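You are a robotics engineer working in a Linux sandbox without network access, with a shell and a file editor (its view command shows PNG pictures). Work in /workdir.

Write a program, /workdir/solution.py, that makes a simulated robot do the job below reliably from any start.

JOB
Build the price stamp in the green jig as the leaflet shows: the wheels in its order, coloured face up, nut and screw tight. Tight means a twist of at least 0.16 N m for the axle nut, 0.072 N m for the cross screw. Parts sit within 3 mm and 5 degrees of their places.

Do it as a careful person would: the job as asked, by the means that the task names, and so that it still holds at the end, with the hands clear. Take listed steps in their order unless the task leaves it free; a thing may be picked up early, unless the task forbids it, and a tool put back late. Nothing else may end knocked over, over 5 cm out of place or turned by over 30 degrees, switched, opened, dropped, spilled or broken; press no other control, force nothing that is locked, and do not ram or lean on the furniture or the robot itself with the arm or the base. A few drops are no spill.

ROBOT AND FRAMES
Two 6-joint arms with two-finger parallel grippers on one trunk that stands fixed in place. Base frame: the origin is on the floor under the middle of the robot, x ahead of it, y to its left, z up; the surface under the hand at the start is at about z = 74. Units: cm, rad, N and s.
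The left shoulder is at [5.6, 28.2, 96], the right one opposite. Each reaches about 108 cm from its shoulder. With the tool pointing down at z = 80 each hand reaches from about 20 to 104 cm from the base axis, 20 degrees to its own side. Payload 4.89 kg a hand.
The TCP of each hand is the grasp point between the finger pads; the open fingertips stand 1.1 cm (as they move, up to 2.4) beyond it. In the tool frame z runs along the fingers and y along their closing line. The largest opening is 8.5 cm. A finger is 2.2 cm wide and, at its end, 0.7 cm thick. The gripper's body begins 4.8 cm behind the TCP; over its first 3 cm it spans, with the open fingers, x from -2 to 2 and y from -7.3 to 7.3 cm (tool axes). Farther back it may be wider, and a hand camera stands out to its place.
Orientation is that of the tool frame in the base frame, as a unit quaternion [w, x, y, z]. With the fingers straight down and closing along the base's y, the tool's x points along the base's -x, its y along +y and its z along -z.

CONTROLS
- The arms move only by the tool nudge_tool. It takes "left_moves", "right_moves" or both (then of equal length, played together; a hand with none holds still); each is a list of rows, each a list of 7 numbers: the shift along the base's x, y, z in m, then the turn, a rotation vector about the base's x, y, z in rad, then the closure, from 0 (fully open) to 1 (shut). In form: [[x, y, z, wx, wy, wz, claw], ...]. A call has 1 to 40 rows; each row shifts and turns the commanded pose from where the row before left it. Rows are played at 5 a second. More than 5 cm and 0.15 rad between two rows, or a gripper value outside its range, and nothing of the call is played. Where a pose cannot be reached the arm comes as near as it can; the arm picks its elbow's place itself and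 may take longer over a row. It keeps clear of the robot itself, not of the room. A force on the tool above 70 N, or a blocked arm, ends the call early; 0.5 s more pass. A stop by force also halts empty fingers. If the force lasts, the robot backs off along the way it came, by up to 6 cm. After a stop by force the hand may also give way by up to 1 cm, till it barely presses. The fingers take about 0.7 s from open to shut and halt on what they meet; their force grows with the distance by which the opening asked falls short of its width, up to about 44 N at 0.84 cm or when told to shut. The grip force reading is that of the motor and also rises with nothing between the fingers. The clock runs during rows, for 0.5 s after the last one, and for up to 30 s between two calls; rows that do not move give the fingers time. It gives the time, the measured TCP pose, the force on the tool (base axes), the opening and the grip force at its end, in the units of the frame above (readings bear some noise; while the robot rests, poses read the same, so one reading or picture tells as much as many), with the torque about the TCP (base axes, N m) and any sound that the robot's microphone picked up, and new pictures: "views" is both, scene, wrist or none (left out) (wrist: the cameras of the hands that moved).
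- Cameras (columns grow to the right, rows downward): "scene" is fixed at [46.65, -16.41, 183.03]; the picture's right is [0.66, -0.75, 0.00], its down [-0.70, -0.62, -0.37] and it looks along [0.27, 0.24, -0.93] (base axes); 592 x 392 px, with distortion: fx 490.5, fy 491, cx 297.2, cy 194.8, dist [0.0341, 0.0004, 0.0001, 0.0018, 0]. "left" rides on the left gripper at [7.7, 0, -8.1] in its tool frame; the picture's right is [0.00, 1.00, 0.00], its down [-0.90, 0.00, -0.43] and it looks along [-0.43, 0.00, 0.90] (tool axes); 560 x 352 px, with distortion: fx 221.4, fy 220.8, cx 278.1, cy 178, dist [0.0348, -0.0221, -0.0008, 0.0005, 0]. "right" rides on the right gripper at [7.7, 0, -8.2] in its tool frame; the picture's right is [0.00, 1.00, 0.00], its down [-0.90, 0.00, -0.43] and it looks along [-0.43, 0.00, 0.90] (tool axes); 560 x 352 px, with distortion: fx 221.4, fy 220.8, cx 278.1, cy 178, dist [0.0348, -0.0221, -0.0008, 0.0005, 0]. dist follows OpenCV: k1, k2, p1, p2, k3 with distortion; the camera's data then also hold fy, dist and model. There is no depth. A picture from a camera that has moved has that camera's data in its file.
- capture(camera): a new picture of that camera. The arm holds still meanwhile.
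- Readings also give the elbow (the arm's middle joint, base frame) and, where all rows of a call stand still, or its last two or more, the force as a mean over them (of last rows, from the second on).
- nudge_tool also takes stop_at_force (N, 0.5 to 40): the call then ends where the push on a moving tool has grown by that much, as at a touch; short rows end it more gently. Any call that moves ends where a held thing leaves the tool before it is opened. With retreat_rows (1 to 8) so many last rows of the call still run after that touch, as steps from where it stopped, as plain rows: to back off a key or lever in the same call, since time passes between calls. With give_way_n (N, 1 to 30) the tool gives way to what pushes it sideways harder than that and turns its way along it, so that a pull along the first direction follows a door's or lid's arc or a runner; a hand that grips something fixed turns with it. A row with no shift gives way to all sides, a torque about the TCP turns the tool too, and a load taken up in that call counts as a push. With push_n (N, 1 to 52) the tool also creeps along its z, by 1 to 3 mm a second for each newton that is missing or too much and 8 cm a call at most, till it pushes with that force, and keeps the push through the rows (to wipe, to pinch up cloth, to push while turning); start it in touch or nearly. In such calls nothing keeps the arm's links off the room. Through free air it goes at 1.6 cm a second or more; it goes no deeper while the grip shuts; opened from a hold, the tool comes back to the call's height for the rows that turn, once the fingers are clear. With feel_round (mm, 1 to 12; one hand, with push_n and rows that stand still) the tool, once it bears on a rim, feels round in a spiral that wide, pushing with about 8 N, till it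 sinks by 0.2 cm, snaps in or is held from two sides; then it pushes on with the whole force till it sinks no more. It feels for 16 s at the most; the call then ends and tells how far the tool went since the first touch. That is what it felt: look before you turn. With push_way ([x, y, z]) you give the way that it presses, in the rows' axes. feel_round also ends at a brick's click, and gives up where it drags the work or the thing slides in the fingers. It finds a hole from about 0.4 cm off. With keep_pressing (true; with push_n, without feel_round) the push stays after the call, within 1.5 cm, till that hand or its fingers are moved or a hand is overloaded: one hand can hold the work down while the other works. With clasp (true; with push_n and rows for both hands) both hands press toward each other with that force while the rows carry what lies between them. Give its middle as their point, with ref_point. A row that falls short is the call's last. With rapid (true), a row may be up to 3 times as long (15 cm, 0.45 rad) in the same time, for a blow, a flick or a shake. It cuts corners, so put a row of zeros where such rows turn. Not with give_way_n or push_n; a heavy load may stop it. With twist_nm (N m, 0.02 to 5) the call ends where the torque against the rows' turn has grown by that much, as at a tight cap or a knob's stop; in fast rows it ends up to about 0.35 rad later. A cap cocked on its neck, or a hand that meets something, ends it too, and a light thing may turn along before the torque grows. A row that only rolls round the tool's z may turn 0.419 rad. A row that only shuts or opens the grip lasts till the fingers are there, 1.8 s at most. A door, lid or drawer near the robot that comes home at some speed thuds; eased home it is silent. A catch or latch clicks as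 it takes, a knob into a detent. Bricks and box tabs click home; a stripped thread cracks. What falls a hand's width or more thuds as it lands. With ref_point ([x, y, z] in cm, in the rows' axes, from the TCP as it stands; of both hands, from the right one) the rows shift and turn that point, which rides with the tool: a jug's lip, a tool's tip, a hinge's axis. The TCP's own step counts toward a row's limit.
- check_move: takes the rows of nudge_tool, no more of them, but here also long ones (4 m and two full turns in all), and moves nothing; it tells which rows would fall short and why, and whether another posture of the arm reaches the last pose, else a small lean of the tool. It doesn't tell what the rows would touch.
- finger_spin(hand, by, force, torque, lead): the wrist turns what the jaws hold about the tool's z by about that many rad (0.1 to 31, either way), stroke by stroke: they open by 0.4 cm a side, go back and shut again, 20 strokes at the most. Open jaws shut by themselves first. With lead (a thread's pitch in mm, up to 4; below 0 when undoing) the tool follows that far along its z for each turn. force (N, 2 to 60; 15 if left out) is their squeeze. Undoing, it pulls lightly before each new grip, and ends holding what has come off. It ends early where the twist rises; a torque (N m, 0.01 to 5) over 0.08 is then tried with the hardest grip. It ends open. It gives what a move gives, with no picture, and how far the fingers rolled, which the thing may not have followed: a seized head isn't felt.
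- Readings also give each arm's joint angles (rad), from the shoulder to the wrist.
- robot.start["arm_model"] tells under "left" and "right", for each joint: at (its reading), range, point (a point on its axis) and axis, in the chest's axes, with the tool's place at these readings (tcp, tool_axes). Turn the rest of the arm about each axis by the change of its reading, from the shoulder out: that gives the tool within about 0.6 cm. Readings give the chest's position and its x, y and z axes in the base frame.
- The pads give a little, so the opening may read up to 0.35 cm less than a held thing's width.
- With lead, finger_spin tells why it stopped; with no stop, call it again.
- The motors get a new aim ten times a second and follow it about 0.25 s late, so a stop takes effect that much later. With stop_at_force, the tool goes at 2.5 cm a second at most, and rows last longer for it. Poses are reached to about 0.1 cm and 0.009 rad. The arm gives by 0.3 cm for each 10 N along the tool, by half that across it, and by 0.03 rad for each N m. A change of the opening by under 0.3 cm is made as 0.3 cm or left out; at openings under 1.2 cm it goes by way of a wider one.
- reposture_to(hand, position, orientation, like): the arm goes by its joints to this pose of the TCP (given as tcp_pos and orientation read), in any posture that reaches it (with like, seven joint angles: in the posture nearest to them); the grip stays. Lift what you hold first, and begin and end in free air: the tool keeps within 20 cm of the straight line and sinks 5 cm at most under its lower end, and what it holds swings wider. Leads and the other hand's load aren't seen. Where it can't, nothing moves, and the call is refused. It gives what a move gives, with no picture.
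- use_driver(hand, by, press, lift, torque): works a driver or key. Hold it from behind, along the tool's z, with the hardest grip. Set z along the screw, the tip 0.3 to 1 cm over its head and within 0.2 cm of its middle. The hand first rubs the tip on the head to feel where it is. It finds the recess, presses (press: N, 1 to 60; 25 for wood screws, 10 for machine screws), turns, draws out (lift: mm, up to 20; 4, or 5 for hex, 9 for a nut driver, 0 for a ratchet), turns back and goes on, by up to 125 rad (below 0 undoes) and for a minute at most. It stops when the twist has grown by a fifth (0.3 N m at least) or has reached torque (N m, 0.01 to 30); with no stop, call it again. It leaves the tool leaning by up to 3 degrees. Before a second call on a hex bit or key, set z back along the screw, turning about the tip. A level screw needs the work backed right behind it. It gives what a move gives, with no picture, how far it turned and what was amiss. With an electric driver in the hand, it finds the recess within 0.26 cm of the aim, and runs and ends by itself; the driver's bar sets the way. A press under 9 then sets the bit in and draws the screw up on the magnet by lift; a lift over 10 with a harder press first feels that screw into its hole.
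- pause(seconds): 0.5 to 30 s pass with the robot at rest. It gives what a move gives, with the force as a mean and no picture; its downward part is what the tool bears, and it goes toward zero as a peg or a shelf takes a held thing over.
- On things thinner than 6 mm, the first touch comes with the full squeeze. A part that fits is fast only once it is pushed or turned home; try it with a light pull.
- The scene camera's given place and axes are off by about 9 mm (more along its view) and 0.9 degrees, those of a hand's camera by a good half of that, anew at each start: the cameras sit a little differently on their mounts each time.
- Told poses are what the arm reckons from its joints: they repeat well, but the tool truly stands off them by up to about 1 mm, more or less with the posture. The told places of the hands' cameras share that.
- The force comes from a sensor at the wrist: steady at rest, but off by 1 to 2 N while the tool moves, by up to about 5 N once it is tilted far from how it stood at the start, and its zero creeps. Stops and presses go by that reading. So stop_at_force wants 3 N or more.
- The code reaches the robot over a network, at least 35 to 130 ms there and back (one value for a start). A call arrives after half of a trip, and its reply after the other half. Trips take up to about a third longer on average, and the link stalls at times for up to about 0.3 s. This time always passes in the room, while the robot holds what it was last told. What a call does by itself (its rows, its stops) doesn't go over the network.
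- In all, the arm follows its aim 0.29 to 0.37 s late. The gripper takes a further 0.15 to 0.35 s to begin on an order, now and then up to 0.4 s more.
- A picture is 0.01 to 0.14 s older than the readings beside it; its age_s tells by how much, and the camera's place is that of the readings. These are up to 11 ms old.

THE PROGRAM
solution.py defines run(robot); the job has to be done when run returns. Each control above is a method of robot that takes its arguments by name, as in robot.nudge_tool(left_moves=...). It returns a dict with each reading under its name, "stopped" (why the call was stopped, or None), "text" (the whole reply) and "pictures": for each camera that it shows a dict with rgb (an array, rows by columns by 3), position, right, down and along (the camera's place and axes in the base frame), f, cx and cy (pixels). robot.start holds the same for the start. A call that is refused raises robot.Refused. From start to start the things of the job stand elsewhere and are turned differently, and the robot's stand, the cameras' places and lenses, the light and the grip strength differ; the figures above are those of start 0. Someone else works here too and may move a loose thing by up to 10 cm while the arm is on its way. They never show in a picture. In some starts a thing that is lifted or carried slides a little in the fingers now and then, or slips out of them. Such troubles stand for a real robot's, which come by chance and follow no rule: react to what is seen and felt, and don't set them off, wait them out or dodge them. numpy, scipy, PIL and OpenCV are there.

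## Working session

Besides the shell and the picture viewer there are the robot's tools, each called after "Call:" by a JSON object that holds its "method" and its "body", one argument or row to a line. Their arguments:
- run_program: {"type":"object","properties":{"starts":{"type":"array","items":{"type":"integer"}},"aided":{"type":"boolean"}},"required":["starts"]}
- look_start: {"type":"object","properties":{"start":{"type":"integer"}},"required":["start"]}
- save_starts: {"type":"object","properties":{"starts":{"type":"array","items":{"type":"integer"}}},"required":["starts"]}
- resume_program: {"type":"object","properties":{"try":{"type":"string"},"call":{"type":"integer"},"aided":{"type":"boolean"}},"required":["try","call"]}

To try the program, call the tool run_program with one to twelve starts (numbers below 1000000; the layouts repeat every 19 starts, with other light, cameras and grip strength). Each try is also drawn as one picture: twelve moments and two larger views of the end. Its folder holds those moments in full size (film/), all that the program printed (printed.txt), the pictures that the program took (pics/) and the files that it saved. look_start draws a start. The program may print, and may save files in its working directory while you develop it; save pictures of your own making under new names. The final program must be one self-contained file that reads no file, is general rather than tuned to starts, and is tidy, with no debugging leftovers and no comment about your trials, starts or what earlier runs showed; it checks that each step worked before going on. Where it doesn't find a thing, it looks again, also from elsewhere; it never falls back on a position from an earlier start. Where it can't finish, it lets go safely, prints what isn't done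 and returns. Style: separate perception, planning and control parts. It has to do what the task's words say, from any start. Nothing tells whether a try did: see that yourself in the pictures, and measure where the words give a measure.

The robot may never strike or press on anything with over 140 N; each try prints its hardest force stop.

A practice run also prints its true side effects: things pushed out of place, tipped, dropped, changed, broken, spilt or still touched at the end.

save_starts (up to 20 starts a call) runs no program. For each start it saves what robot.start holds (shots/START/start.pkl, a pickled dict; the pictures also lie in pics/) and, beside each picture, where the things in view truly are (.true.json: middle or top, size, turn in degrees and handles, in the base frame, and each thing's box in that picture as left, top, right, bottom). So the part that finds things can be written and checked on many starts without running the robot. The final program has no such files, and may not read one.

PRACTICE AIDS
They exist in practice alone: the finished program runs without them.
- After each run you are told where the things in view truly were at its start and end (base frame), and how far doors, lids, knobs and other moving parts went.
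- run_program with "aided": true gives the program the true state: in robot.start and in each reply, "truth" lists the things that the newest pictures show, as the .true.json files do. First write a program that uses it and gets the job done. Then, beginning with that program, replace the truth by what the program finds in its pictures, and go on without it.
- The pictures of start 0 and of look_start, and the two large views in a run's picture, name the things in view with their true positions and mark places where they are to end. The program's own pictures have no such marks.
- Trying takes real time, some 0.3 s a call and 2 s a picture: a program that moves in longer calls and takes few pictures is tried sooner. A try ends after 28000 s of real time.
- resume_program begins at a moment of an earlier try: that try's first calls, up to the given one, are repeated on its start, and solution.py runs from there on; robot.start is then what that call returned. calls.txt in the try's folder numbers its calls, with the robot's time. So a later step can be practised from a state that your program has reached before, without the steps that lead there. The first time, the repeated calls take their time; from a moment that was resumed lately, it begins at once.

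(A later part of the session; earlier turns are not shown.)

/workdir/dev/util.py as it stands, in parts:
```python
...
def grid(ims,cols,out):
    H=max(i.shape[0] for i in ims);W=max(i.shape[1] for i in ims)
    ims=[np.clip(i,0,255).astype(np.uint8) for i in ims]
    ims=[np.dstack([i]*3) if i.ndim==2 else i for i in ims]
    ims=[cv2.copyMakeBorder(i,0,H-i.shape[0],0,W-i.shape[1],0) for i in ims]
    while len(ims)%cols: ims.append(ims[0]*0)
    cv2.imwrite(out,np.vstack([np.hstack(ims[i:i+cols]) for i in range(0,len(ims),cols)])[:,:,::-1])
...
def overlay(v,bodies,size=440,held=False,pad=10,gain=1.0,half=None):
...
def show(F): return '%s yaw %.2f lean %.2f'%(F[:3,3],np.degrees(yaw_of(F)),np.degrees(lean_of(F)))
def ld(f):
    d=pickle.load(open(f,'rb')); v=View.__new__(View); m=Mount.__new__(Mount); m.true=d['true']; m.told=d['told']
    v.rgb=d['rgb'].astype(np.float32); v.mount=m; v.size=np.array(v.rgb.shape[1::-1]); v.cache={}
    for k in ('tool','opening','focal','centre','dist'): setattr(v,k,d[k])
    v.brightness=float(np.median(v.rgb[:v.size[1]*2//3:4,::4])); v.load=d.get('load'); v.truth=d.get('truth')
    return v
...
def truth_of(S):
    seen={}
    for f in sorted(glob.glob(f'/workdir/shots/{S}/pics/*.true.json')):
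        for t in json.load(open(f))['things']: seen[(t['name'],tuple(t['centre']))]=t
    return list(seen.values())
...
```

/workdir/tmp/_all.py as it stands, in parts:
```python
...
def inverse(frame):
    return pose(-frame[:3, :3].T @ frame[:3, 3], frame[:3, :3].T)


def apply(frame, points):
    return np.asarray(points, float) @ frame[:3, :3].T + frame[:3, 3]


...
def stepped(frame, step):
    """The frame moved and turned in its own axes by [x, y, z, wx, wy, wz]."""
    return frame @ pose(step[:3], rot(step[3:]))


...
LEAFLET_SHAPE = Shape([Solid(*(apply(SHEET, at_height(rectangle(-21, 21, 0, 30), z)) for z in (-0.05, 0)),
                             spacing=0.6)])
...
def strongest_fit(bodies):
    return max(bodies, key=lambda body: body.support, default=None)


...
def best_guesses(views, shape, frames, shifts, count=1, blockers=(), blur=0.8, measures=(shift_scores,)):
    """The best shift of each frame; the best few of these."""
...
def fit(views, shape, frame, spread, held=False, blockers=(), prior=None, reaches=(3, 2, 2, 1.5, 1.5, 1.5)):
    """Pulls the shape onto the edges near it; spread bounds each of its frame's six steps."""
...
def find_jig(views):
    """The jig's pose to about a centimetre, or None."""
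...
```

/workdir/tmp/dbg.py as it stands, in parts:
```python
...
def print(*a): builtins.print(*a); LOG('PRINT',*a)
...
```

```bash
cd /workdir; sed -n 1,133p dev/p5_finding.py; cat dev/p4_fitting.py; grep -n "LEAFLET_SHAPE\|SHEET\|EASEL" dev/p3_models.py; cat dev/util.py
```

```text
# ======================================================================================
# Perception: finding things
# ======================================================================================

WHEEL_TINTS = ("red", "blue", "yellow")
# hue, its tolerance (degrees), and the least saturation
TINTS = {"red": (3, 16, 0.35), "blue": (223, 25, 0.3), "yellow": (47, 10, 0.45), "brass": (42, 8, 0.5),
         "maroon": (3, 20, 0.25), "green": (148, 25, 0.28)}


def to_hsv(rgb):
    hsv = cv2.cvtColor(np.float32(rgb).reshape(-1, 1, 3), cv2.COLOR_RGB2HSV) if rgb.size else rgb
    return np.moveaxis(hsv.reshape(rgb.shape), -1, 0)


def coloured(rgb, margin):
    """Which pixels of a picture lie within the margin of a clear colour."""
    return ndimage.binary_dilation(to_hsv(rgb)[1] > 0.22, iterations=margin)


def hue_miss(hue, tint):
    return np.abs((hue - TINTS[tint][0] + 180) % 360 - 180)


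def tinted(rgb, tint):
    """How well pixels match a tint, from 0 to 1."""
    _, width, least = TINTS[tint]
    hue, saturation, value = to_hsv(rgb)
    return (np.clip(2.5 - 2 * hue_miss(hue, tint) / width, 0, 1)
            * np.clip(0.5 + 8 * (saturation * value / (value + 6) - least), 0, 1))


def bleached(view):
    """A twin of the view in which the jig's green looks like the table's grey."""
    if "bleached" not in view.cache:
        red, green, blue = cv2.split(cv2.GaussianBlur(view.rgb, (0, 0), 0.7))
        excess = np.maximum(0, np.minimum(green - red, 2 * (green - blue)) - 0.12 * green)
        twin = view.cache["bleached"] = copy.copy(view)
        twin.rgb, twin.cache = view.rgb + excess[..., None] * np.float32([2.0, 0.8, 1.45]), {}
    return view.cache["bleached"]


def clear_pixels(view, blockers=()):
    """1 where the picture shows neither the hand nor a blocker, else 0."""
    pixels = np.stack(np.meshgrid(*(np.arange(1.5, size, 4) for size in view.size)), -1)
    far = (view.eye + 200 * view.rays(pixels)).reshape(-1, 3)
    hidden = [body.hides(view.eye, far, 0.15) for body in (hand_in(view), *blockers)]
    clear = cv2.erode(np.float32(~np.any(hidden, 0)).reshape(pixels.shape[:2]), np.ones((2, 2)))
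    clear = cv2.resize(clear, tuple(view.size), interpolation=cv2.INTER_NEAREST)
    clear[[0, -1]] = clear[:, [0, -1]] = 0
    return clear


class Plan:
    """A view laid flat on a level plane: rows run along the base's y, columns along its x."""

    def __init__(self, view, height, pitch=0.2, blockers=()):
        reach = 1.5 * (view.eye[2] - height)
        xs, ys = (np.arange(-reach, reach, pitch) + middle for middle in view.eye[:2])
        self.points = np.stack(np.broadcast_arrays(xs, ys[:, None], height), -1)
        pixels = view.project(self.points)
        valid = sample(clear_pixels(view, blockers), pixels) > 0.99
        used = (ndimage.find_objects(np.uint8(valid)) or [np.s_[:9, :9]])[0]
        self.points, self.valid, self.pitch = self.points[used], valid[used], pitch
        self.rgb = sample(view.rgb, pixels[used])

    def cells(self, reach, yaw=0.0):
        """The x and y of a filter's cells, in axes turned by the yaw."""
        ticks = np.arange(-math.ceil(reach / self.pitch), math.ceil(reach / self.pitch) + 1) * self.pitch
        x, y = np.meshgrid(ticks, ticks)
        return x * math.cos(yaw) + y * math.sin(yaw), y * math.cos(yaw) - x * math.sin(yaw)

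    def sightings(self, scores, yaws, least, apart=1.5):
        """The peaks of one score map for each yaw, as (score, pose)."""
        best, index = np.max(scores, 0), np.argmax(scores, 0)
        window = np.ones((2 * round(apart / self.pitch) + 1,) * 2)
        peaks = np.nonzero((best >= cv2.dilate(best, window)) & (best > least) & self.valid)
        return [(float(best[cell]), level_pose(self.points[cell], yaws[index[cell]])) for cell in zip(*peaks)]

    def outlines(self, shape, height, least, yaws):
        """Where edges run like those of the shape's level face at that height."""
        level = (abs(shape.points[:, 2] - height) < 0.01) & (abs(shape.tangents[:, 2]) < 0.01)
        field = edge_field(self.rgb, 0.8, 2.0) * cv2.erode(np.float32(self.valid), np.ones((5, 5)))[..., None]
        reach, scores = math.ceil(abs(shape.points[level, :2]).max() * 1.1 / self.pitch), []
        for yaw in yaws:
            points, tangents = (vectors[level] @ rot(EZ * yaw).T for vectors in (shape.points, shape.tangents))
            columns, rows = np.round(points[:, :2].T / self.pitch).astype(int) + reach
            kernel = np.zeros((2 * reach + 1, 2 * reach + 1, 2))
            np.add.at(kernel, (rows, columns), doubled(tangents) / len(points))
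            scores.append(sum(filtered(field[..., k], kernel[..., k]) for k in range(2)))
        return self.sightings(scores, yaws, least)

    def patches(self, match, outside, reach, least, yaws=(0.0,), border=0.8):
        """Where a patch matches and its border does not; outside(x, y) is the distance from its outline."""
        scores = []
        for yaw in yaws:
            distance = outside(*self.cells(reach + border, yaw))
            inner, outer = distance < 0, (distance > 0.25 * border) & (distance < 1.25 * border)
            scores.append(filtered(match * self.valid, inner / inner.sum() - outer / outer.sum()))
        return self.sightings(scores, yaws, least)


def filtered(image, kernel):
    return cv2.filter2D(np.float32(image), -1, np.float32(kernel), borderType=cv2.BORDER_CONSTANT)


def strongest(sightings, count, apart=2.0):
    """The poses of the best sightings that lie apart from each other."""
    frames = []
    for _, frame in sorted(sightings, key=lambda sighting: -sighting[0]):
        if len(frames) < count and all(norm((frame - other)[:2, 3]) > apart for other in frames):
            frames.append(frame)
    return frames


def find_jig(views):
    """The jig's pose to about a centimetre, or None."""
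    found = []
    for view in views:
        plan = Plan(view, TABLE + JIG_TOP, 0.4)
        seen = plan.patches(tinted(plan.rgb, "green"), lambda x, y: np.maximum(abs(x) - 9, abs(y) - 4.2), 10.5, 0.35,
                            np.radians(np.arange(0, 180, 6)), 1.6)
        for middle in strongest(seen, 2, 6):
            frames = [stepped(middle, [0, 0, -JIG_TOP, 0, 0, turn + half]) @ pose((-5, 0, 0))
                      for turn in (-0.1, -0.05, 0, 0.05, 0.1) for half in (0, math.pi)]
            for guess in best_guesses([view], JIG_SHAPE, frames, shift_grid(1.5, 0.25, (-1.2, -0.6, 0, 0.6, 1.2)), 2):
                found.append(fit([view], JIG_SHAPE, guess, (1, 1, 1, 0.02, 0.02, 0.1)))
    best = strongest_fit(found)
    if best and best.support > 0.5:
        return level_pose((*best.frame[:2, 3], TABLE), yaw_of(best.frame))
    return None


# ======================================================================================
# Perception: fitting models to the edges in pictures
# ======================================================================================

@dataclass(eq=False)
class Body:
    """A shape at a pose: in the base frame, or in the tool frame while it is held."""
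    shape: Shape
    frame: np.ndarray
    support: float = 0.0

    @property
    def points(self):
        return apply(self.frame, self.shape.points)

    @property
    def middle(self):
        return apply(self.frame, (self.shape.corners.min(0) + self.shape.corners.max(0)) / 2)

    def hides(self, eye, points, margin):
        back = inverse(self.frame)
        return self.shape.hides(apply(back, eye), apply(back, points), margin)


def strongest_fit(bodies):
    return max(bodies, key=lambda body: body.support, default=None)


def hand_in(view):
    return Body(hand_shape(round(view.opening, 1)), view.tool)


def in_sight(view, points, blockers=()):
    """Which points lie in the picture, with neither the fingers nor a blocker before them."""
    pixels = view.project(points)
    seen = np.all((pixels > 4) & (pixels < view.size - 5), 1)
    for body in (hand_in(view), *blockers):
        seen[seen] = ~body.hides(view.eye, points[seen], 0.06)
    return seen


def seen_outline(view, shape, frame, blockers=()):
    """The outline's points and tangents that the view shows, in the shape's frame."""
    index = shape.outline(apply(inverse(frame), view.eye))
    index = index[in_sight(view, apply(frame, shape.points[index]), blockers)]
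    return shape.points[index], shape.tangents[index]


def pixel_tangents(view, points, tangents):
    pixels = view.project(points)
    return pixels, unit(view.project(points + 0.02 * tangents) - pixels)


def edge_field(rgb, blur, floor=3.0):
    """Per pixel, a vector at twice the edge's angle, near unit length on clear edges."""
    gx, gy = (cv2.Sobel(rgb, cv2.CV_32F, *order, scale=0.125) for order in ((1, 0), (0, 1)))
    xx, yy, xy = (cv2.GaussianBlur(np.sum(product, 2), (0, 0), blur) for product in (gx * gx, gy * gy, gx * gy))
    return np.dstack([yy - xx, -2 * xy]) / (xx + yy + floor ** 2)[..., None]


def doubled(directions):
    x, y = directions[..., 0], directions[..., 1]
    return np.stack([x * x - y * y, 2 * x * y], -1)


def shift_scores(view, shape, frame, shifts, blockers=(), blur=0.8):
    """How well the outline lies on edges for each shift of the frame, from -1 to 1."""
    points, tangents = seen_outline(view, shape, frame, blockers)
    if len(points) < 8:
        return np.zeros(len(shifts))
    stride = 1 + len(points) // 150
    points, tangents = apply(frame, points[::stride]), tangents[::stride] @ frame[:3, :3].T
    directions = doubled(pixel_tangents(view, points, tangents)[1])
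    if blur not in view.cache:
        view.cache[blur] = edge_field(view.rgb, blur)
    found = sample(view.cache[blur], view.project(points + shifts[:, None]))
    return np.sum(found * directions, 2).mean(1)


def detail_scores(view, shape, frame, shifts, blockers=(), blur=0.8):
    """How much of the colourless fine detail round a small shape its silhouette covers for each shift, from 0 to 1."""
    if "detail" not in view.cache:
        grey = np.clip(view.rgb.mean(2), 0, 255)
        detail = np.minimum(abs(np.log((grey + 10) / (cv2.medianBlur(np.uint8(grey), 11) + np.float32(10)))), 0.4)
        view.cache["detail"] = detail * ~coloured(cv2.GaussianBlur(view.rgb, (0, 0), blur), 1)
    body = Body(shape, frame)
    if not in_sight(view, body.middle[None], blockers)[0]:
        return np.zeros(len(shifts))
    centre = view.project(body.middle)
    around = centre + shift_grid(round(1.4 * view.focal[0] / norm(view.eye - body.middle)), 1)[:, :2]
    inside = around[body.hides(view.eye, view.eye + 100 * view.rays(around), 0.02)]
    found = sample(view.cache["detail"], inside + (view.project(body.middle + shifts) - centre)[:, None])
    return found.mean(1) / max(0.05, np.sort(sample(view.cache["detail"], around))[-len(inside):].mean())


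def shift_grid(reach, step, heights=(0.0,)):
    ticks = np.arange(-round(reach / step), round(reach / step) + 1) * step
    return np.array([(x, y, z) for x in ticks for y in ticks for z in heights])


def best_guesses(views, shape, frames, shifts, count=1, blockers=(), blur=0.8, measures=(shift_scores,)):
    """The best shift of each frame; the best few of these."""
    ranked = []
    for frame in frames:
        scores = sum(measure(view, shape, frame, shifts, blockers, blur) for view in views for measure in measures)
        ranked.append((scores.max(), shifted(frame, shifts[scores.argmax()])))
    return [frame for _, frame in sorted(ranked, key=lambda entry: -entry[0])[:count]]


def nearest_edges(view, points, tangents, reach):
    """For each outline point: the edge pixel next to it, the outline's normal, and a weight."""
    pixels, along = pixel_tangents(view, points, tangents)
    across = along[:, ::-1] * (-1, 1)
    offsets = np.arange(-reach - 1, reach + 1.01, 0.25)
    comb = pixels[:, None] + offsets[:, None] * across[:, None]
    profile = sum(sample(view.rgb, comb + k * along[:, None], cv2.INTER_CUBIC) for k in (-1, 0, 1)) / 3
    slope = np.linalg.norm(profile[:, 4:] - profile[:, :-4], axis=2)
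    before, middle, after, offsets = slope[:, :-2], slope[:, 1:-1], slope[:, 2:], offsets[3:-3]
    merit = ((middle >= before) & (middle > after)) * np.minimum(middle, 25) * np.exp(-1.4 * (offsets / reach) ** 2)
    best = merit.argmax(1)
    a, b, c, merit = (values[np.arange(len(points)), best] for values in (before, middle, after, merit))
    offset = offsets[best] + 0.25 * np.clip(0.5 * (a - c) / np.minimum(a - 2 * b + c, -1e-6), -1, 1)
    return pixels + across * offset[:, None], across, np.where(merit > 0, np.clip((b - 3) / 10, 0, 1), 0)


def offset_between(frame, other):
    """The step that takes the frame to the other."""
    relative = inverse(frame) @ other
    return np.concatenate([relative[:3, 3], rotvec(relative[:3, :3])])


def robust_step(jacobian, misses, weights, scale, spread, strayed):
    """A least-squares step that plays down outliers and is tied to a prior."""
    prior = (0.5 / np.maximum(spread, 1e-5)) ** 2
    step = np.zeros(len(prior))
    for _ in range(4):
        trust = weights / (1 + ((misses - jacobian @ step) / scale) ** 2)
        step = np.linalg.solve(jacobian.T @ (jacobian * trust[:, None]) + np.diag(prior),
                               jacobian.T @ (trust * misses) - prior * strayed)
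    return step


def pose_jacobian(view, frame, points, across):
    """How the points' pixels move across the outline with each of the frame's six steps."""
    pixels = view.project(apply(frame, points))
    moved = view.project(np.array([apply(stepped(frame, step), points) for step in np.eye(6) * 1e-4]))
    return np.sum((moved - pixels) * across, 2).T / 1e-4


def fit(views, shape, frame, spread, held=False, blockers=(), prior=None, reaches=(3, 2, 2, 1.5, 1.5, 1.5)):
    """Pulls the shape onto the edges near it; spread bounds each of its frame's six steps."""
    prior = frame if prior is None else prior
    for reach in reaches:
        rows = []
        for view in views:
            place = view.tool @ frame if held else frame
            points, tangents = seen_outline(view, shape, place, blockers)
            if len(points) >= 8:
                edges, across, weights = nearest_edges(view, apply(place, points), tangents @ place[:3, :3].T, reach)
                misses = np.sum((edges - view.project(apply(place, points))) * across, 1)
                rows.append((pose_jacobian(view, place, points, across), misses, weights))
        if not rows:
            return Body(shape, frame)
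        jacobian, misses, weights = (np.concatenate(column) for column in zip(*rows))
        step = robust_step(jacobian, misses, weights, reach / 4, np.array(spread), offset_between(prior, frame))
        frame = stepped(frame, step)
    return Body(shape, frame, float(np.mean(np.minimum(2 * weights, 1) * (np.abs(misses) < 0.7))))


def mount_step(views, frame, marks, spread, prior):
    """One step for the camera's mount and the jig's pose, from (points, pixels, normals, weights) per view."""
    mount, rows = views[0].mount, []
    start = mount.true
    for view, (points, pixels, across, weights) in zip(views, marks):
        world = apply(frame, points)
        here, by_mount = view.project(world), []
        for step in np.eye(6) * 1e-4:
            mount.true = stepped(start, step)
            by_mount.append(np.sum((view.project(world) - here) * across, 1) / 1e-4)
        mount.true = start
        rows.append((np.column_stack([pose_jacobian(view, frame, points, across), *by_mount]),
                     np.sum((pixels - here) * across, 1), weights))
    jacobian, misses, weights = (np.concatenate(column) for column in zip(*rows))
    strayed = np.concatenate([offset_between(prior, frame), offset_between(mount.told, start)])
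    scale = max(0.35, float(np.median(np.abs(misses))))
    step = robust_step(jacobian, misses, weights, scale, np.array([*spread, 1, 1, 1, 0.02, 0.02, 0.02]), strayed)
    mount.true = stepped(start, step[6:])
    return stepped(frame, step[:6])


def calibrate(views, frame):
    """Finds the camera's true mount, and the jig with it, from varied views of the jig."""
    turns = [stepped(frame, [0, 0, 0, 0, 0, angle]) for angle in (-0.04, 0, 0.04)]
    shifts, spread, prior = shift_grid(2.4, 0.24, (-1.2, -0.6, 0, 0.6, 1.2)), (3, 3, 0.004, 0, 0, 0.2), frame
    guesses = [best_guesses([view], JIG_SHAPE, turns, shifts, blur=1.3)[0] for view in views]
    alone = [fit([view], JIG_SHAPE, guess, (1, 1, 1, 0.02, 0.02, 0.05)) for view, guess in zip(views, guesses)]
    marks = []
    for view, body in zip(views, alone):
        points, tangents = seen_outline(view, JIG_SHAPE, body.frame)
        pixels, along = pixel_tangents(view, apply(body.frame, points), tangents @ body.frame[:3, :3].T)
        marks.append((points, pixels, along[:, ::-1] * (-1, 1), np.full(len(points), body.support ** 2)))
    for _ in range(6):
        frame = mount_step(views, frame, marks, spread, prior)
    for reach in (2.5, 2, 1.5, 1.5, 1.5):
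        outlines = [seen_outline(view, JIG_SHAPE, frame) for view in views]
        marks = [(points, *nearest_edges(view, apply(frame, points), tangents @ frame[:3, :3].T, reach))
                 for view, (points, tangents) in zip(views, outlines)]
        frame = mount_step(views, frame, marks, spread, prior)
    return fit(views, JIG_SHAPE, frame, (0.1, 0.1, 0, 0, 0, 0.01), reaches=(1.5,))


23:SHEET = pose((0, 0, 0.45), rot(EX * rad(60)))
62:LEAFLET_SHAPE = Shape([Solid(*(apply(SHEET, at_height(rectangle(-21, 21, 0, 30), z)) for z in (-0.05, 0)),
64:EASEL_SHAPE = Shape([Solid(at_height(rectangle(-21, 21, 0, 19.5), 0), at_height(rectangle(-21, 21, 14.9, 15.2), 26.5),
import pickle,glob,sys,os,json
_src=''.join(open(f).read() for f in sorted(glob.glob('/workdir/dev/p[0-9]*_*.py')))
open('/workdir/tmp/_all.py','w').write(_src)
exec(compile(_src,'/workdir/tmp/_all.py','exec'))
np.set_printoptions(precision=3,suppress=True,linewidth=170)
def qpose(r,h):
    q=r[h+'_orientation']; return pose(r[h+'_tcp_pos'],Rotation.from_quat([q[1],q[2],q[3],q[0]]).as_matrix())
def mounts(start):
    s=pickle.load(open(f'/workdir/shots/{start}/start.pkl','rb'))
    return {h:Mount(qpose(s,h),s['pictures'][h]) for h in ('left','right')}
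def load(f,m,h=None):
    d=pickle.load(open(f,'rb')); L=d['last']
    h=h or min(('left','right'),key=lambda h:norm(np.array(L[h+'_tcp_pos'])-d['position']))
    return View(d,m,L[h+'_tcp_pos'],L[h+'_opening'])
def grid(ims,cols,out):
    H=max(i.shape[0] for i in ims);W=max(i.shape[1] for i in ims)
    ims=[np.clip(i,0,255).astype(np.uint8) for i in ims]
    ims=[np.dstack([i]*3) if i.ndim==2 else i for i in ims]
    ims=[cv2.copyMakeBorder(i,0,H-i.shape[0],0,W-i.shape[1],0) for i in ims]
    while len(ims)%cols: ims.append(ims[0]*0)
    cv2.imwrite(out,np.vstack([np.hstack(ims[i:i+cols]) for i in range(0,len(ims),cols)])[:,:,::-1])
def ortho(v,F,xr,yr,res,ticks=True):
    "plane z=0 of frame F; x to the right, y up"
    xs=np.arange(xr[0],xr[1],res); ys=np.arange(yr[1],yr[0],-res)
    X,Y=np.meshgrid(xs,ys)
    im=sample(v.rgb,v.project(apply(F,np.stack([X,Y,0*X],-1))),cv2.INTER_CUBIC)
    return im
def overlay(v,bodies,size=440,held=False,pad=10,gain=1.0,half=None):
    uvs=[]
    for b in bodies:
        F=v.tool@b.frame if held else b.frame
        p,_=seen_outline(v,b.shape,F); uvs.append(v.project(apply(F,p)))
    uv=np.vstack(uvs)
    if len(uv)==0: uv=v.project(apply(F,b.shape.corners))
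    c=(uv.min(0)+uv.max(0))/2; h=half or (uv.max(0)-uv.min(0)).max()/2+pad; k=size/2/h
    im=cv2.warpAffine(v.rgb*gain,np.array([[k,0,size/2-k*c[0]],[0,k,size/2-k*c[1]]]),(size,size),flags=cv2.INTER_CUBIC)
    im=np.clip(im,0,255).astype(np.uint8)
    for p in (uv-c)*k+size/2: cv2.circle(im,tuple(np.round(p).astype(int).tolist()),1,(255,0,255),-1)
    return np.ascontiguousarray(im[::-1,::-1])
def show(F): return '%s yaw %.2f lean %.2f'%(F[:3,3],np.degrees(yaw_of(F)),np.degrees(lean_of(F)))
def ld(f):
    d=pickle.load(open(f,'rb')); v=View.__new__(View); m=Mount.__new__(Mount); m.true=d['true']; m.told=d['told']
    v.rgb=d['rgb'].astype(np.float32); v.mount=m; v.size=np.array(v.rgb.shape[1::-1]); v.cache={}
    for k in ('tool','opening','focal','centre','dist'): setattr(v,k,d[k])
    v.brightness=float(np.median(v.rgb[:v.size[1]*2//3:4,::4])); v.load=d.get('load'); v.truth=d.get('truth')
    return v
def run_views(folder,tag='',ms=None):
    s=pickle.load(open(folder+'/start.pkl','rb'))
    ms=ms or {h:Mount(qpose(s,h),s['pictures'][h]) for h in ('left','right')}
    out=[]
    for f in sorted(glob.glob(folder+'/v[0-9]*_%s*.pkl'%tag)):
        d=pickle.load(open(f,'rb')); h=d['hand']; L=d['last']
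        v=View(d,ms[h],L[h+'_tcp_pos'],L[h+'_opening']); v.hand=h; v.truth=d.get('truth') or []; v.tag=os.path.basename(f)[5:-4]; v.file=f; out.append(v)
    return out,ms,s
def folder_of(S): return glob.glob('/workdir/runs/01[45]_start%d'%S)[0]
def truth_of(S):
    seen={}
    for f in sorted(glob.glob(f'/workdir/shots/{S}/pics/*.true.json')):
        for t in json.load(open(f))['things']: seen[(t['name'],tuple(t['centre']))]=t
    return list(seen.values())
def calibrated(S):
    vs,ms,s=run_views(folder_of(S)); c=pickle.load(open('/workdir/tmp/cal.pkl','rb'))[S]
    for h in ms: ms[h].true=c[h][0]
    return vs,c['left'][1],s
```

```bash
cd /workdir; cat dev/p7_planning.py; cat dev/p3_models.py
```

```text
# ======================================================================================
# Planning: keeping clear of things
# ======================================================================================

CRUISE = TABLE + 11.0
MARGIN = 1.0
FULL_OPENING, PALM = 8.51, 4.8
JIG_CORE = np.mgrid[-3.6:13.7:0.6, -3.6:3.7:0.6, 0.6:0.7].reshape(3, -1).T


class Setback(Exception):
    """A step did not work out, but may be tried again."""


class Slip(Setback):
    """The load has left the fingers."""


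class Impasse(Exception):
    """The job can't be finished."""


@functools.lru_cache(maxsize=256)
def hand_bulk(opening):
    """The hand with its body and the housing of its camera."""
    return Shape([*hand_shape(opening).solids, prism(rectangle(-2, 2, -3.8, 3.8), -7.8, -PALM),
                  prism(rectangle(-5.8, 10.3, -2.6, 2.6), -13, -7.4)])


class Rig:
    """An arm as it is to move: its links, its hand at some opening, and its load in the tool frame."""

    def __init__(self, arm, opening, load=None):
        self.arm, self.linkage, self.load = arm, arm.linkage, load
        self.shape = hand_bulk(round(opening, 1))
        self.hull = np.vstack([self.shape.corners, self.shape.points[::15], *([load.points[::5]] if load else [])])

    def spheres(self, tool):
        """Centres and radii that cover it all, or None out of reach."""
        links = self.linkage.posture(tool)
        return links and (np.vstack([links[0], apply(tool, self.hull)]), np.append(links[1], np.zeros(len(self.hull))))

    def raised(self, tool, level=CRUISE):
        return shifted(tool, EZ * max(0.0, level - apply(tool, self.hull)[:, 2].min()))

    def leeway(self, tool, points, with_load=False):
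        """How far the hand stays from the points as it comes straight down to the pose."""
        gaps = [9.0]
        points = points[np.linalg.norm(points - tool[:3, 3], axis=1) < 17]
        for height in (0, 1.5, 3, 5, 8) if len(points) else ():
            local = apply(inverse(shifted(tool, EZ * height)), points)
            gaps.append(-self.shape.depth(local).max())
            if with_load:
                gaps.append(-self.load.shape.depth(apply(inverse(self.load.frame), local)).max())
        return min(gaps)


class Room:
    """What stands in the arms' way. All but walls, leaflet and arms stays under the cruising height."""

    def __init__(self):
        self.jig, self.walls, self.easels = None, [], []
        self.parked = {}
        self.stamp = []
        self.strays = {}

    def bodies(self, but=None):
        return [body for body in (self.jig, *self.stamp, *self.strays.values()) if body and body is not but]

    def points(self, but=None):
        edges = [body.points[::2] for body in self.bodies(but)]
        return np.vstack([apply(self.jig.frame, JIG_CORE), *edges]) if edges else np.zeros((0, 3))

    def blockers(self, but=None):
        return self.easels + self.bodies(but)

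    @contextlib.contextmanager
    def including(self, part):
        """Counts the part in with the stamp for the time being."""
        self.stamp.append(part)
        try:
            yield
        finally:
            self.stamp.remove(part)

    def holds(self, point):
        """Whether a point lies in the work area round the jig."""
        x, y, _ = apply(inverse(self.jig.frame), point)
        return -70 < x < 70 and -42 < y < 45 and all(point @ normal < offset for normal, offset in self.walls)

    def clearance(self, rig, tool):
        """How far all of the rig stays from the walls, the leaflet and the other arm, which is parked."""
        spheres = rig.spheres(tool)
        if not spheres:
            return -math.inf
        centres, radii = spheres
        gaps = [offset - centres @ normal for normal, offset in self.walls]
        gaps += [-easel.shape.depth(apply(inverse(easel.frame), centres)) for easel in self.easels]
        gaps += [(cdist(centres, others) - sizes).min(1) - 2
                 for arm, (others, sizes) in self.parked.items() if arm is not rig.arm]
        return min((float((gap - radii).min()) for gap in gaps), default=math.inf)

    def admits(self, rig, tool, margin=MARGIN):
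        return self.clearance(rig, tool) > margin and self.clearance(rig, rig.raised(tool)) > MARGIN

    def route(self, rig, start, goal):
        """Waypoints: up to the cruising height, across, drawing back where need be, and down."""
        least = min(MARGIN, self.clearance(rig, start) - 0.3, self.clearance(rig, goal) - 0.3)
        for extra, back, on in sorted(itertools.product((0, 3, 8), (0, 8, 16, 26), (0, 8, 16, 26)), key=sum):
            first, last = rig.raised(start, CRUISE + extra), rig.raised(goal, CRUISE + extra)
            across = [rig.raised(start), shifted(first, -EX * back), shifted(last, -EX * on), rig.raised(goal)]
            legs = [rig.linkage.between(a, b, 3.0, 0.2) for a, b in itertools.pairwise([start, *across, goal])]
            if (all(rig.raised(tool)[2, 3] < tool[2, 3] + 0.7 for leg in legs[1:-1] for tool in leg)
                    and all(self.clearance(rig, tool) >= max(least, -1) for leg in legs for tool in leg[:-1])):
                return [*across, goal]
        raise Setback("the arm has no clear way")


# ======================================================================================
# Planning: where to look from
# ======================================================================================

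def viewpoint(room, arm, target, heading, distance, tilt=0.0, level=TABLE + 4):
    """A clear pose in which the camera aims at the target, leaning as far as the reach demands; or None."""
    rig, camera = Rig(arm, FULL_OPENING), arm.mount.true
    across = rot(EZ * arm.linkage.bearing(pose(target, DOWN)))[:, 1]
    for lean, extra in itertools.product((0, 12, 24, 36), (0, 5)):
        axes = rot(across * -rad(lean)) @ tool_axes(heading, tilt)
        tool = rig.raised(pose(target - axes @ apply(camera, EZ * (distance + extra)), axes), level)
        eye = apply(tool, camera[:3, 3])
        if (room.admits(rig, tool) and rig.leeway(tool, room.points()) > 1.5
                and not any(easel.hides(eye, np.array([target]), 0.5)[0] for easel in room.easels)):
            return tool
    return None


def close_viewpoints(room, arm, target, distance, first, blockers, tilt=0.0):
    """Two poses that show the target from well apart, or None; first is the heading that is tried first."""
    tools, sights = [], []
    for turn in (0, 70, -70, 35, -35, 105, -105, 140, -140):
        tool = viewpoint(room, arm, target, first + rad(turn), distance, tilt)
        if tool is None:
            continue
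        eye = apply(tool, arm.mount.true[:3, 3])
        apart = all(unit(eye - target) @ sight < math.cos(rad(19)) for sight in sights)
        if apart and not any(body.hides(eye, np.array([target]), 0.6)[0] for body in blockers):
            tools.append(tool)
            sights.append(unit(eye - target))
        if len(tools) == 2:
            return tools
    return None


# ======================================================================================
# Planning: the steps of the job, and how to hold each part
# ======================================================================================

NUT_TWIST, SCREW_TWIST = 0.22, 0.11


@dataclass(eq=False)
class Pinch:
    """A way to hold a part: where the fingertips go in its frame, and the tool's headings and tilts there.
    At a thin part they sink on past that point, unless the floor stops them. A part that may twist
    between them is still held at its narrowest. A part that lies in a wrong attitude is taken with the tool
    tilted one way, and laid down with the tool tilted the other way."""
    point: tuple
    width: float
    opening: float
    headings: tuple = tuple(range(0, 360, 15))
    sink: float = 0.0
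    tilts: tuple = (0, 10, -10, 18, -18, 27, -27, 36, -36)
    narrowest: float = None
    attitude: np.ndarray = field(default_factory=UPRIGHT.copy)
    laying_tilt: float = None

    def holds_at(self, opening):
        least = self.narrowest or self.width
        return 0.94 * least - 0.12 < opening < 1.06 * self.width + 0.12

    def tool(self, heading, tilt):
        """The tool's pose in the part's frame. A tilted hand holds with the lower corners of its pads."""
        axes, up = self.attitude.T @ tool_axes(heading, tilt), self.attitude[2]
        along = min(0.85, 2 * abs(tilt))
        tips = self.point - axes[:, 0] * math.copysign(along, tilt) + up * (1.1 - along) * abs(math.sin(tilt))
        return pose(tips - axes[:, 2] * fingertip(self.width), axes)


def fetching(attitude, width, toward, *points):
    """Pinches that only fetch a part in that attitude to where there is room to turn it."""
    headings = tuple(heading + turn for heading in toward for turn in (0, 180))
    return [Pinch(point, width, width + 1.4, headings, 0.0, (0,), None, attitude, 0) for point in points]


def turning(attitude, point, width, toward, *tilts):
    """Pinches that turn a part out of that attitude, one for each pair of tilts: at taking, with the fingertips
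    toward those headings, and at laying. A last one fetches it."""
    return [Pinch(point, width, width + 1.4, tuple(heading + 180 * (taking < 0) for heading in toward),
                  0.0, (taking,), None, attitude, laying)
            for taking, laying in tilts] + fetching(attitude, width, toward, point)


BY_AXLE = Pinch((0, 0, 5.8), 0.8, 3.0)
BY_BLOCK = Pinch((0, 0, 3.6), 2.6, 4.5, (0, 180))
BY_BLOCK_ENDS = Pinch((0, 0, 4.5), 3.2, 5.0, (90, 270))
BY_WHEEL = Pinch((0, 0, 0.15), 3.95, 5.1)
BY_SPACER = Pinch((0, 0, 0.04), 2.55, 3.6, sink=0.35)
BY_COVER = Pinch((2.3, 0, 0.04), 3.0, 4.2, (0, 180), 0.15)
BY_COVER_ENDS = [*(Pinch((x, 0, 0.04), 3.0, 4.2, (0, 180), 0.15) for x in (0.3, 4.9)),
                 Pinch((2.3, 0, 0.04), 7.6, 8.5, (90, 270), 0.15)]
BY_NUT = Pinch((0, 0, 0.3), 2.78, 3.9)
BY_SHANK = Pinch((-0.88, 0, 0), 0.4, 1.5, (180,), 0.35, (0,))
BY_HEAD = Pinch((0.69, 0, 0), 0.87, 1.8, (0, 180), 0.35, narrowest=0.4)
BY_LENGTH = [Pinch((0, aside, 0), 1.81, 2.9, (90, 270), 0.35, (0,), 0.4) for aside in (0, 0.45, -0.45)]
BY_LENGTH_TILTED = Pinch((0, 0, 0), 1.81, 2.9, (90, 270), 0.35, narrowest=0.4)
BY_ANY_SIDE = Pinch((0, 0, 0), 1.9, 3.0, sink=0.35, narrowest=0.4)
BY_HEAD_FROM_ABOVE = Pinch((0, 0, 0.94), 0.87, 1.8)
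BY_HEAD_END_ON = Pinch((0, 0, SHANK - 0.2), 0.87, 1.8, laying_tilt=30)
BY_NECK = Pinch((-0.35, 0, 0.45), 2.95, 4.3, (180,), narrowest=2.55)
BY_HANDLE = [Pinch((2.6, 0, height), 3.5, 4.8, (0, 180), narrowest=3.1) for height in (0.6, 1.3)]
BY_HANDLE_ENDS = Pinch((2.1, 0, 1.7), 5.05, 6.2, (90, 270), tilts=(0,))
BY_HANDLE_END_ON = Pinch((0, 0, 6.2), 3.45, 4.7, narrowest=3.1)
BY_KNOB = Pinch((6.3, 0, 2.3), 2.7, 4.4, (0, 180))

RIGHTING_PLATE = [pinch for side in (1, -1) for pinch in (
    *turning(ON_EDGE_AND_AXLE[side], (0, -0.55 * side, 5.6), 0.8, [90 * side], (-40, 52), (38, -54)),
    *fetching(ON_EDGE_AND_AXLE[side], 0.8, [90], (0, -0.4 * side, 2.5), (0, -0.4 * side, 7.4)))]
RIGHTING_BLOCK = turning(ON_BACK, (-1.0, 0, 5.8), 2.6, [0], (-38, 50), (38, -50))[:2] + [
    pinch for side in (1, -1) for pinch in (
        *turning(ON_SIDE[side], (0, -side, 5.9), 3.2, [90 * side], (-38, 50), (38, -50)),
        *fetching(ON_SIDE[side], 3.2, [90], (0, 0, 5.3), (0, 0, 0.85)),
        *fetching(ON_SIDE[side], BLOCK, [0], (0, 0, BLOCK / 2)),
        *turning(UPSIDE_DOWN, (0, -0.7 * side, 1.6), 3.2, [-90 * side], (40, -48)))]
RIGHTING_WHEEL = [*turning(UPSIDE_DOWN, (0, 0, 0.75), 4.0, range(0, 360, 18), (-47, 43)),
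                  *turning(ON_RIM, (1.3, 0, 1.5), 4.0, [180], (40, -45), (-48, 35))]
RIGHTING_NUT = [*turning(UPSIDE_DOWN, (0, 0, 1.25), 2.78, range(0, 360, 15), (-48, 42)),
                *turning(ON_RIM, (0.9, 0, 1.9), 2.78, [180], (35, -45), (-46, 34))]
RIGHTING_SCREW = turning(ON_HEAD, (0.1, 0, 0.35), 0.4, range(0, 360, 15), (-30, 25))


@dataclass
class Thread:
    """How the fingers screw a part down: the hold, its way (cm), the lead (mm), the twist (N m),
    and the spells (rad) in which they turn it."""
    pinch: Pinch
    travel: float
    lead: float
    twist: float
    spells: tuple


@dataclass
class Step:
    """A part and its seat. Positions are in the frame of the axle plate as it lies in the jig."""
    kind: Kind
    pinches: tuple
    seat: tuple
    ledges: tuple
    aside: tuple
    heading: float = None
    thread: Thread = None
    end_on: Pinch = None

    @property
    def on_axle(self):
        return self.seat[0] == 0 and self.seat[2] > 0

    @property
    def let_go_under(self):
        """The height over its seat from which the part finds its own way down."""
        if self.kind is AXLE_PLATE:
            return 0.5
        return max(0.2, self.ledges[0] - 1) if self.on_axle else 0.2

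    def accepts(self, offset):
        """Whether a part that is seen that far off its seat sits right, allowing for the camera's errors."""
        return (norm(offset[:2]) < (0.45 if self.on_axle else 0.3) and abs(offset[2]) < 0.28
                and norm(offset[3:5]) < rad(1.3 if self.kind is AXLE_PLATE else 3.5)
                and (self.kind is not COVER_PLATE or abs(offset[5]) < rad(2.4)))

    def goal(self, plate, held):
        """The tool's pose with the part in its seat; a round part is turned to suit the hand."""
        seat = plate @ pose(self.seat)
        if self.heading is not None:
            turn = yaw_of(plate) + self.heading - split_axes((seat @ inverse(held))[:3, :3])[0]
            seat = seat @ level_pose((0, 0, 0), turn)
        return seat @ inverse(held)

    def hover(self, plate, goal):
        """The pose in which one picture shows both the part and where it goes."""
        return shifted(goal, plate[:3, :3] @ self.aside + EZ * (self.ledges[0] + 0.6))


def assembly_steps(wheel_order):
    """The leaflet's steps. Ledges are the heights over a seat at which a part may catch on its way down."""
    def on_axle(kind, pinches, height, aside=(3, 0, 0), heading=0.0, thread=None):
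        ledges = tuple(top - height for top in (AXLE, AXLE - 1.85) if top > height + 0.3)
        return Step(kind, pinches, (0, 0, height), ledges, aside, heading, thread)

    steps = [Step(AXLE_PLATE, (BY_AXLE, *RIGHTING_PLATE), (0, 0, 0), (0.35,), (0, 0, 1.8)),
             Step(HANDLE_BLOCK, (BY_BLOCK, BY_BLOCK_ENDS, *RIGHTING_BLOCK), (BLOCK_X, 0, PLATE), (1.2, 0.8),
                  (0, 0, 1.6))]
    height = PLATE
    for tint in wheel_order:
        steps += [on_axle(WHEELS[tint], (BY_WHEEL, *RIGHTING_WHEEL), height),
                  on_axle(SPACER_RING, (BY_SPACER,), height + WHEEL)]
        height += WHEEL + SPACER
    return steps[:-1] + [
        on_axle(COVER_PLATE, (BY_COVER, *BY_COVER_ENDS), COVER_SEAT, (0, -3.5, 0.2), None),
        on_axle(AXLE_NUT, (BY_NUT, *RIGHTING_NUT), AXLE - 0.68, (0, 3, 0), math.pi / 2,
                Thread(BY_NUT, 0.8, 1.25, NUT_TWIST, (16.0,) * 8)),
        Step(CROSS_SCREW, (BY_SHANK, BY_HEAD, *BY_LENGTH, BY_LENGTH_TILTED, BY_ANY_SIDE, *RIGHTING_SCREW),
             (BLOCK_X, 0, COVER_SEAT + COVER - 0.82), (0.82, 0.49), (0, 1.5, 0), math.pi / 2,
             Thread(BY_HEAD_FROM_ABOVE, SHANK - 0.82, 0.01, 0.05, (10.0, 10.0)), BY_HEAD_END_ON),
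        Step(SCREWDRIVER, (BY_NECK, *BY_HANDLE, BY_HANDLE_ENDS), (BLOCK_X, 0, COVER_SEAT + COVER + SCREW - SHANK + 0.7),
             (0.0,), (0, 1.5, 0), math.pi / 2, None, BY_HANDLE_END_ON)]


@dataclass
class Grasp:
    """An arm's pose at a part. A direct one serves to fit the part; others only to lay it down elsewhere."""
    arm: object
    pinch: Pinch
    tool: np.ndarray
    direct: bool


def serves(room, step, plate, rig, pinch):
    """Whether the rig can fit its load as it holds it."""
    if pinch is not step.pinches[0]:
        return False
    if step.end_on:
        return rig.arm.hand == "right" and lean_of(rig.load.frame @ pose(rotation=DOWN)) < 0.01
    goal = step.goal(plate, rig.load.frame)
    hover = step.hover(plate, goal)
    return (lean_of(goal @ pose(rotation=DOWN)) < rad(19 if step.kind is HANDLE_BLOCK else 5)
            and all(room.admits(rig, tool) and rig.linkage.spare(tool) > 1.5 for tool in (goal, hover)))


def plan_grasp(room, arms, step, plate, part, clutter, touched):
    """The best grasp: clear of what was seen or touched, upright, and fit for the step if there is such a one."""
    points = np.vstack([room.points(part), clutter, *touched])
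    options = []
    pinches = [pinch for pinch in step.pinches if part.frame[2, :3] @ pinch.attitude[2] > math.cos(UPSET_LEAN)]
    for arm, (rank, pinch) in itertools.product(arms, enumerate(pinches)):
        for heading, tilt in itertools.product(pinch.headings, pinch.tilts):
            tool = part.frame @ pinch.tool(rad(heading), rad(tilt))
            if arm.linkage.spare(tool) > 1.2 and lean_of(tool @ pose(rotation=DOWN)) < rad(max(40, abs(tilt) + 8)):
                laden = Rig(arm, pinch.width, Body(part.shape, inverse(tool) @ part.frame))
                direct = abs(tilt) < 19 and serves(room, step, plate, laden, pinch)
                cost = (2.5 * (not direct) + 0.3 * rank + 4 * (pinch.laying_tilt == 0) + abs(tilt) / 25
                        + 0.15 * abs(arm.linkage.roll(tool)) + 0.4 * (arm is not arms[0])
                        + (pinch is BY_AXLE) * (1 - math.sin(rad(heading))))
                options.append((cost, Grasp(arm, pinch, tool, direct), laden))
    best, least = None, 14.0
    for cost, grasp, laden in sorted(options, key=lambda option: option[0]):
        rig = Rig(grasp.arm, grasp.pinch.opening)
        if cost < least and room.admits(rig, grasp.tool, 0.15) and laden.spheres(laden.raised(grasp.tool)):
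            leeway, under_table = rig.leeway(grasp.tool, points), (rig.raised(grasp.tool, TABLE) - grasp.tool)[2, 3]
            cost += (1.2 * max(0.0, 1.2 - leeway) + 10 * max(0.0, 0.3 - leeway) + 10 * max(0.0, under_table - 0.1)
                     + 4 * max(0.0, MARGIN - room.clearance(rig, grasp.tool))
                     + sum(2 * (rig.leeway(grasp.tool, tips) < 0.15) for tips in touched))
            if cost < least:
                best, least = grasp, cost
    if best is None:
        raise Setback("it lies where no hand can take it")
    return best


def plan_laying(room, rig, kind, clutter):
    """The tool's pose with its load at rest on a free spot in front of the jig."""
    points = np.vstack([room.points(), clutter])
    tree, options = cKDTree(points[:, :2]), []
    turns, rest = (-90, -120, -150) if kind.upright else (0, 30, -30), kind.at_rest
    if rig.arm.pinch.laying_tilt is not None:
        attitude = tool_axes(0, rad(rig.arm.pinch.laying_tilt)) @ rig.load.frame[:3, :3]
        turns, rest = (60, 90, 120), rig.load.shape.on_floor(attitude)
    for x, y, turn in itertools.product(range(-12, 20, 2), range(-13, -30, -2), range(-180, 180, 30)):
        place = room.jig.frame @ level_pose((x, y, 0), rad(turn)) @ rest
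        tool = place @ inverse(rig.load.frame)
        free = tree.query(apply(place, rig.load.shape.corners[::6])[:, :2])[0].min()
        cost = (max(0.0, 5 - free) + math.hypot(x - 5, y + 16) / 20 + 0.7 * (turn not in turns)
                + 0.1 * abs(rig.linkage.roll(tool)))
        options.append((cost, tool))
    for _, tool in sorted(options, key=lambda option: option[0]):
        if room.admits(rig, tool) and rig.leeway(tool, points, with_load=True) > 1:
            return tool
    raise Setback(f"there is no free spot for the {kind.name}")


def plan_nesting(goal, held):
    """The axle plate's way into its close pocket: round end first, drawn against the wall there, then levelled."""
    seat = goal @ held
    return [seat @ pose((x - 1.5, 0, z), rot(EY * -rad(tilt))) @ pose((1.5, 0, 0)) @ inverse(held)
            for x, z, tilt in ((0.9, 1.0, 15), (0.9, 0, 15), (-0.2, 0, 15), (-0.12, -0.03, 2), (-0.03, -0.06, 0))]


def plan_offering(room):
    """The right hand's pose as it offers a thing, thick end first, to the left."""
    axes = tool_axes(rad(-90), rad(-45))
    return pose(apply(room.jig.frame, (12, -19, 13)) - axes[:, 2] * fingertip(0.5), axes)


def plan_taking(upright, pinch):
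    """The left hand's pose as it holds a thing end on; upright is the pose of its standing model."""
    along = -upright[:3, 2]
    back = unit(-EX + along * along[0])
    return pose(apply(upright, pinch.point) - along * fingertip(pinch.width),
                np.column_stack([back, np.cross(along, back), along]))


# ======================================================================================
# Perception: the things' models. Origins lie at the bottom, on the axis of the axle where
# a part has one, and x runs from the axle toward the handle.
# ======================================================================================

TABLE = 74.0
TRAY_FLOOR, PEG_TOP = 0.5, 1.3
JIG_TOP, POCKET_RIM = 0.95, 1.18
JIG_BOLTS = [(x, y) for x in (-3.17, 13.24) for y in (-3.32, 3.32)]
PLATE = 0.38
AXLE = 8.5
BLOCK_X, BLOCK = 4.3, 6.15
WHEEL, SPACER, COVER, NUT = 0.9, 0.4, 0.38, 1.4
COVER_SEAT = 6.6
SCREW, SHANK = 1.78, 1.42
PAN_HEAD = [(SHANK, 0.45), (SHANK + 0.2, 0.45), (SHANK + 0.31, 0.39), (SCREW, 0.28)]
SCREW_AT_REST = pose((0, 0, 0.33), rot(EY * rad(80))) @ pose((0, 0, -SCREW / 2))
DRIVER_SHAFT = [(0, 0.05), (0.43, 0.26), (4.27, 0.26)]
DRIVER_HANDLE = [(4.27, 1.16), (4.5, 1.42), (5.37, 1.32), (6.32, 1.67),
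                 (7.83, 1.75), (8.55, 1.78), (9.07, 1.38), (9.38, 0.77)]
DRIVER_AT_REST = pose((0, 0, 1.23), rot(EY * rad(84.5))) @ pose((0, 0, -4.75))
ALONG_X = np.array([[0.0, 1, 0], [0, 0, 1], [1, 0, 0]]).T
SHEET = pose((0, 0, 0.45), rot(EX * rad(60)))
WHEEL_ICONS = [(11.0, 26.3), (19.1, 26.3), (-13.2, 17.45), (-5.1, 17.45), (2.95, 17.45)]
KNOB = [(1.6, 0.9), (2.4, 0.68), (3.4, 0.56), (4.6, 0.93), (5.8, 1.36), (6.8, 1.35), (7.6, 1.11), (7.9, 0.6)]

# Attitudes in which a fall may leave a part
UPSET_LEAN = rad(40)
UPRIGHT, UPSIDE_DOWN = np.eye(3), rot(EX * math.pi)
ON_RIM, ON_BACK = rot(EY * rad(90)), rot(EY * rad(-90))
ON_SIDE = {side: rot(EX * rad(90 * side)) for side in (1, -1)}
ON_EDGE_AND_AXLE = {side: rot(EX * rad(97.5 * side)) for side in (1, -1)}
ON_KNOB = rot(EY * rad(17.7))
ON_HEAD = rot(EY * rad(100))
UNDERSIDE = pose(rotation=UPSIDE_DOWN)

JIG_SHAPE = Shape(
    [prism(rectangle(-4, 14, -4.2, 4.2), 0, JIG_TOP), prism(rectangle(9.35, 10.27, -1.18, 1.18), JIG_TOP, 2.95)],
    [marking(rectangle(-2.45, 7.06, -2.45, 2.45), POCKET_RIM), marking(tongue(1.595, 6.2), POCKET_RIM)]
    + [marking(circle(0.39, x, y, 12), 0.93) for x, y in JIG_BOLTS])
AXLE_SHAPE = Shape(
    [prism(tongue(1.5, 6.1), 0, PLATE), *turned([(PLATE, 0.4), (AXLE - 0.2, 0.4), (AXLE, 0.3)])]
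    + [prism(circle(0.25, x, 0, 12), PLATE, 1.2) for x in (3.5, 5.1)])
BLOCK_SHAPE = Shape(
    [prism(rectangle(-1.6, 1.6, -1.3, 1.3), 0, BLOCK), *turned(KNOB, pose((0, 0, 3.08), ALONG_X))],
    [marking(circle(0.24, sides=12), BLOCK)])
WHEEL_SHAPE = Shape([prism(circle(2.06, sides=10) @ rot(EZ * math.pi / 2)[:2, :2], 0, WHEEL)],
                    [marking(circle(radius), z, frame=side)
                     for radius in (1.73, 0.46) for z, side in ((WHEEL, np.eye(4)), (0, UNDERSIDE))])
SPACER_SHAPE = Shape([prism(circle(1.3, sides=36), 0, SPACER)], [marking(circle(0.45), SPACER)])
COVER_SHAPE = Shape([prism(tongue(1.5, 6.1), 0, COVER)],
                    [marking(circle(0.44), COVER), marking(circle(0.29, BLOCK_X, 0, 16), COVER)])
NUT_SHAPE = Shape([prism(circle(1.37, sides=36), 0.4, NUT), prism(circle(0.7), 0, 0.4, rims=(True, False))],
                  [marking(circle(0.45), NUT), marking(circle(0.45), 0, frame=UNDERSIDE)])
SCREW_SHAPE, LYING_SCREW_SHAPE = (
    Shape(turned([(0, 0.2), (SHANK, 0.2)], frame, spacing=0.08) + turned(PAN_HEAD, frame, spacing=0.08, rims=(0,)),
          [marking(circle(0.27), SCREW, 0.08, frame)]) for frame in (np.eye(4), SCREW_AT_REST))
DRIVER_SHAPE, LYING_DRIVER_SHAPE = (
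    Shape(turned(DRIVER_SHAFT, frame, spacing=0.1)
          + turned(DRIVER_HANDLE, frame, rounded_square(2.5) * (0.95, 1), rims=(2, 5)))
    for frame in (np.eye(4), DRIVER_AT_REST))
LEAFLET_SHAPE = Shape([Solid(*(apply(SHEET, at_height(rectangle(-21, 21, 0, 30), z)) for z in (-0.05, 0)),
                             spacing=0.6)])
EASEL_SHAPE = Shape([Solid(at_height(rectangle(-21, 21, 0, 19.5), 0), at_height(rectangle(-21, 21, 14.9, 15.2), 26.5),
                           spacing=2)])
# The flat tops on which a part may come to rest after a fall
SHELVES = {JIG_SHAPE: (JIG_TOP, POCKET_RIM), BLOCK_SHAPE: (BLOCK,), COVER_SHAPE: (COVER,)}


def fingertip(opening):
    """How far the fingertips stand beyond the TCP; the fingers swing on links."""
    return math.sqrt(5.75 ** 2 - (opening / 2 - 0.57) ** 2) - 3.33


@functools.lru_cache(maxsize=256)
def hand_shape(opening):
    """The pads, links and palm in the tool frame."""
    half, tip = opening / 2, fingertip(opening)
    solids = [prism(rectangle(-3.1, 3.1, -3.8, 3.8), -14, -6.4)]
    for side in (-1, 1):
        def ring(width, inner, outer, z):
            return at_height(rectangle(-width, width, *sorted((side * inner, side * outer))), z)
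        solids += [Solid(ring(1.1, half, half + 0.75, tip - 3.75), ring(1.1, half, half + 0.7, tip)),
                   Solid(ring(0.75, half + 0.5, half + 1.6, tip - 4.4), ring(0.75, half + 0.5, half + 1.2, tip - 0.5)),
                   Solid(ring(1.95, 0.7, 7.0, -8.0), ring(1.95, half + 0.1, half + 3.0, tip - 4.4))]
    return Shape(solids)
```

```bash
cd /workdir; export OMP_NUM_THREADS=1 OPENBLAS_NUM_THREADS=1; cat > tmp/t99.py <<'E'
exec(open('/workdir/dev/util.py').read())
fs=sorted(glob.glob('/workdir/runs/049_start13/w*.pkl')); vs=[ld(f) for f in fs]
jig=find_jig(vs[:4]); print(show(jig))
def fl(views):
    frames = [stepped(jig, [5, 15, 0, 0, 0, turn]) for turn in np.radians(np.arange(-15, 16, 3))]
    shifts = np.array([(x, y, 0) for x in np.arange(-20, 20, 0.7) for y in np.arange(-7, 7, 0.7)]) @ jig[:3, :3].T
    guesses = best_guesses(views, LEAFLET_SHAPE, frames, shifts, 3, blur=2.0)
    return strongest_fit(fit(views, LEAFLET_SHAPE, guess, (2, 2, 0.3, 0.01, 0, 0.1), reaches=(5, 4, 3, 2, 2, 2))
                         for guess in guesses)
ims=[]
for sel in ([1,3],[1],[3],[1,3,5,7],[1,5,9],[3,7,11]):
    b=fl([vs[i] for i in sel]); print(sel,show(b.frame),round(b.support,2),apply(inverse(jig),b.frame[:3,3]))
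    if sel==[1,3]: ims=[overlay(vs[i],[b],560,gain=140/vs[i].brightness) for i in sel]
grid(ims,2,'/workdir/tmp/a.png')
print([t for t in truth_of(13) if 'leaf' in t['name'] or 'easel' in t['name']])
E
python3 tmp/t99.py
```

```text
[64.459  8.425 74.   ] yaw -89.68 lean 0.00
[1, 3] [80.97  3.72 73.85] yaw -91.13 lean 0.03 0.56 [ 4.796 16.484 -0.15 ]
[1] [78.535  4.159 74.251] yaw -89.73 lean 0.48 1.0 [ 4.344 14.052  0.251]
[3] [79.968  2.383 74.715] yaw -91.09 lean 0.02 0.95 [ 6.128 15.475  0.715]
[1, 3, 5, 7] [80.631  3.13  73.87 ] yaw -90.38 lean 0.21 0.55 [ 5.384 16.142 -0.13 ]
[1, 5, 9] [78.528  4.154 74.238] yaw -89.84 lean 0.45 1.0 [ 4.349 14.045  0.238]
[3, 7, 11] [79.909  2.404 74.739] yaw -91.25 lean 0.00 0.91 [ 6.106 15.417  0.739]
[]
```

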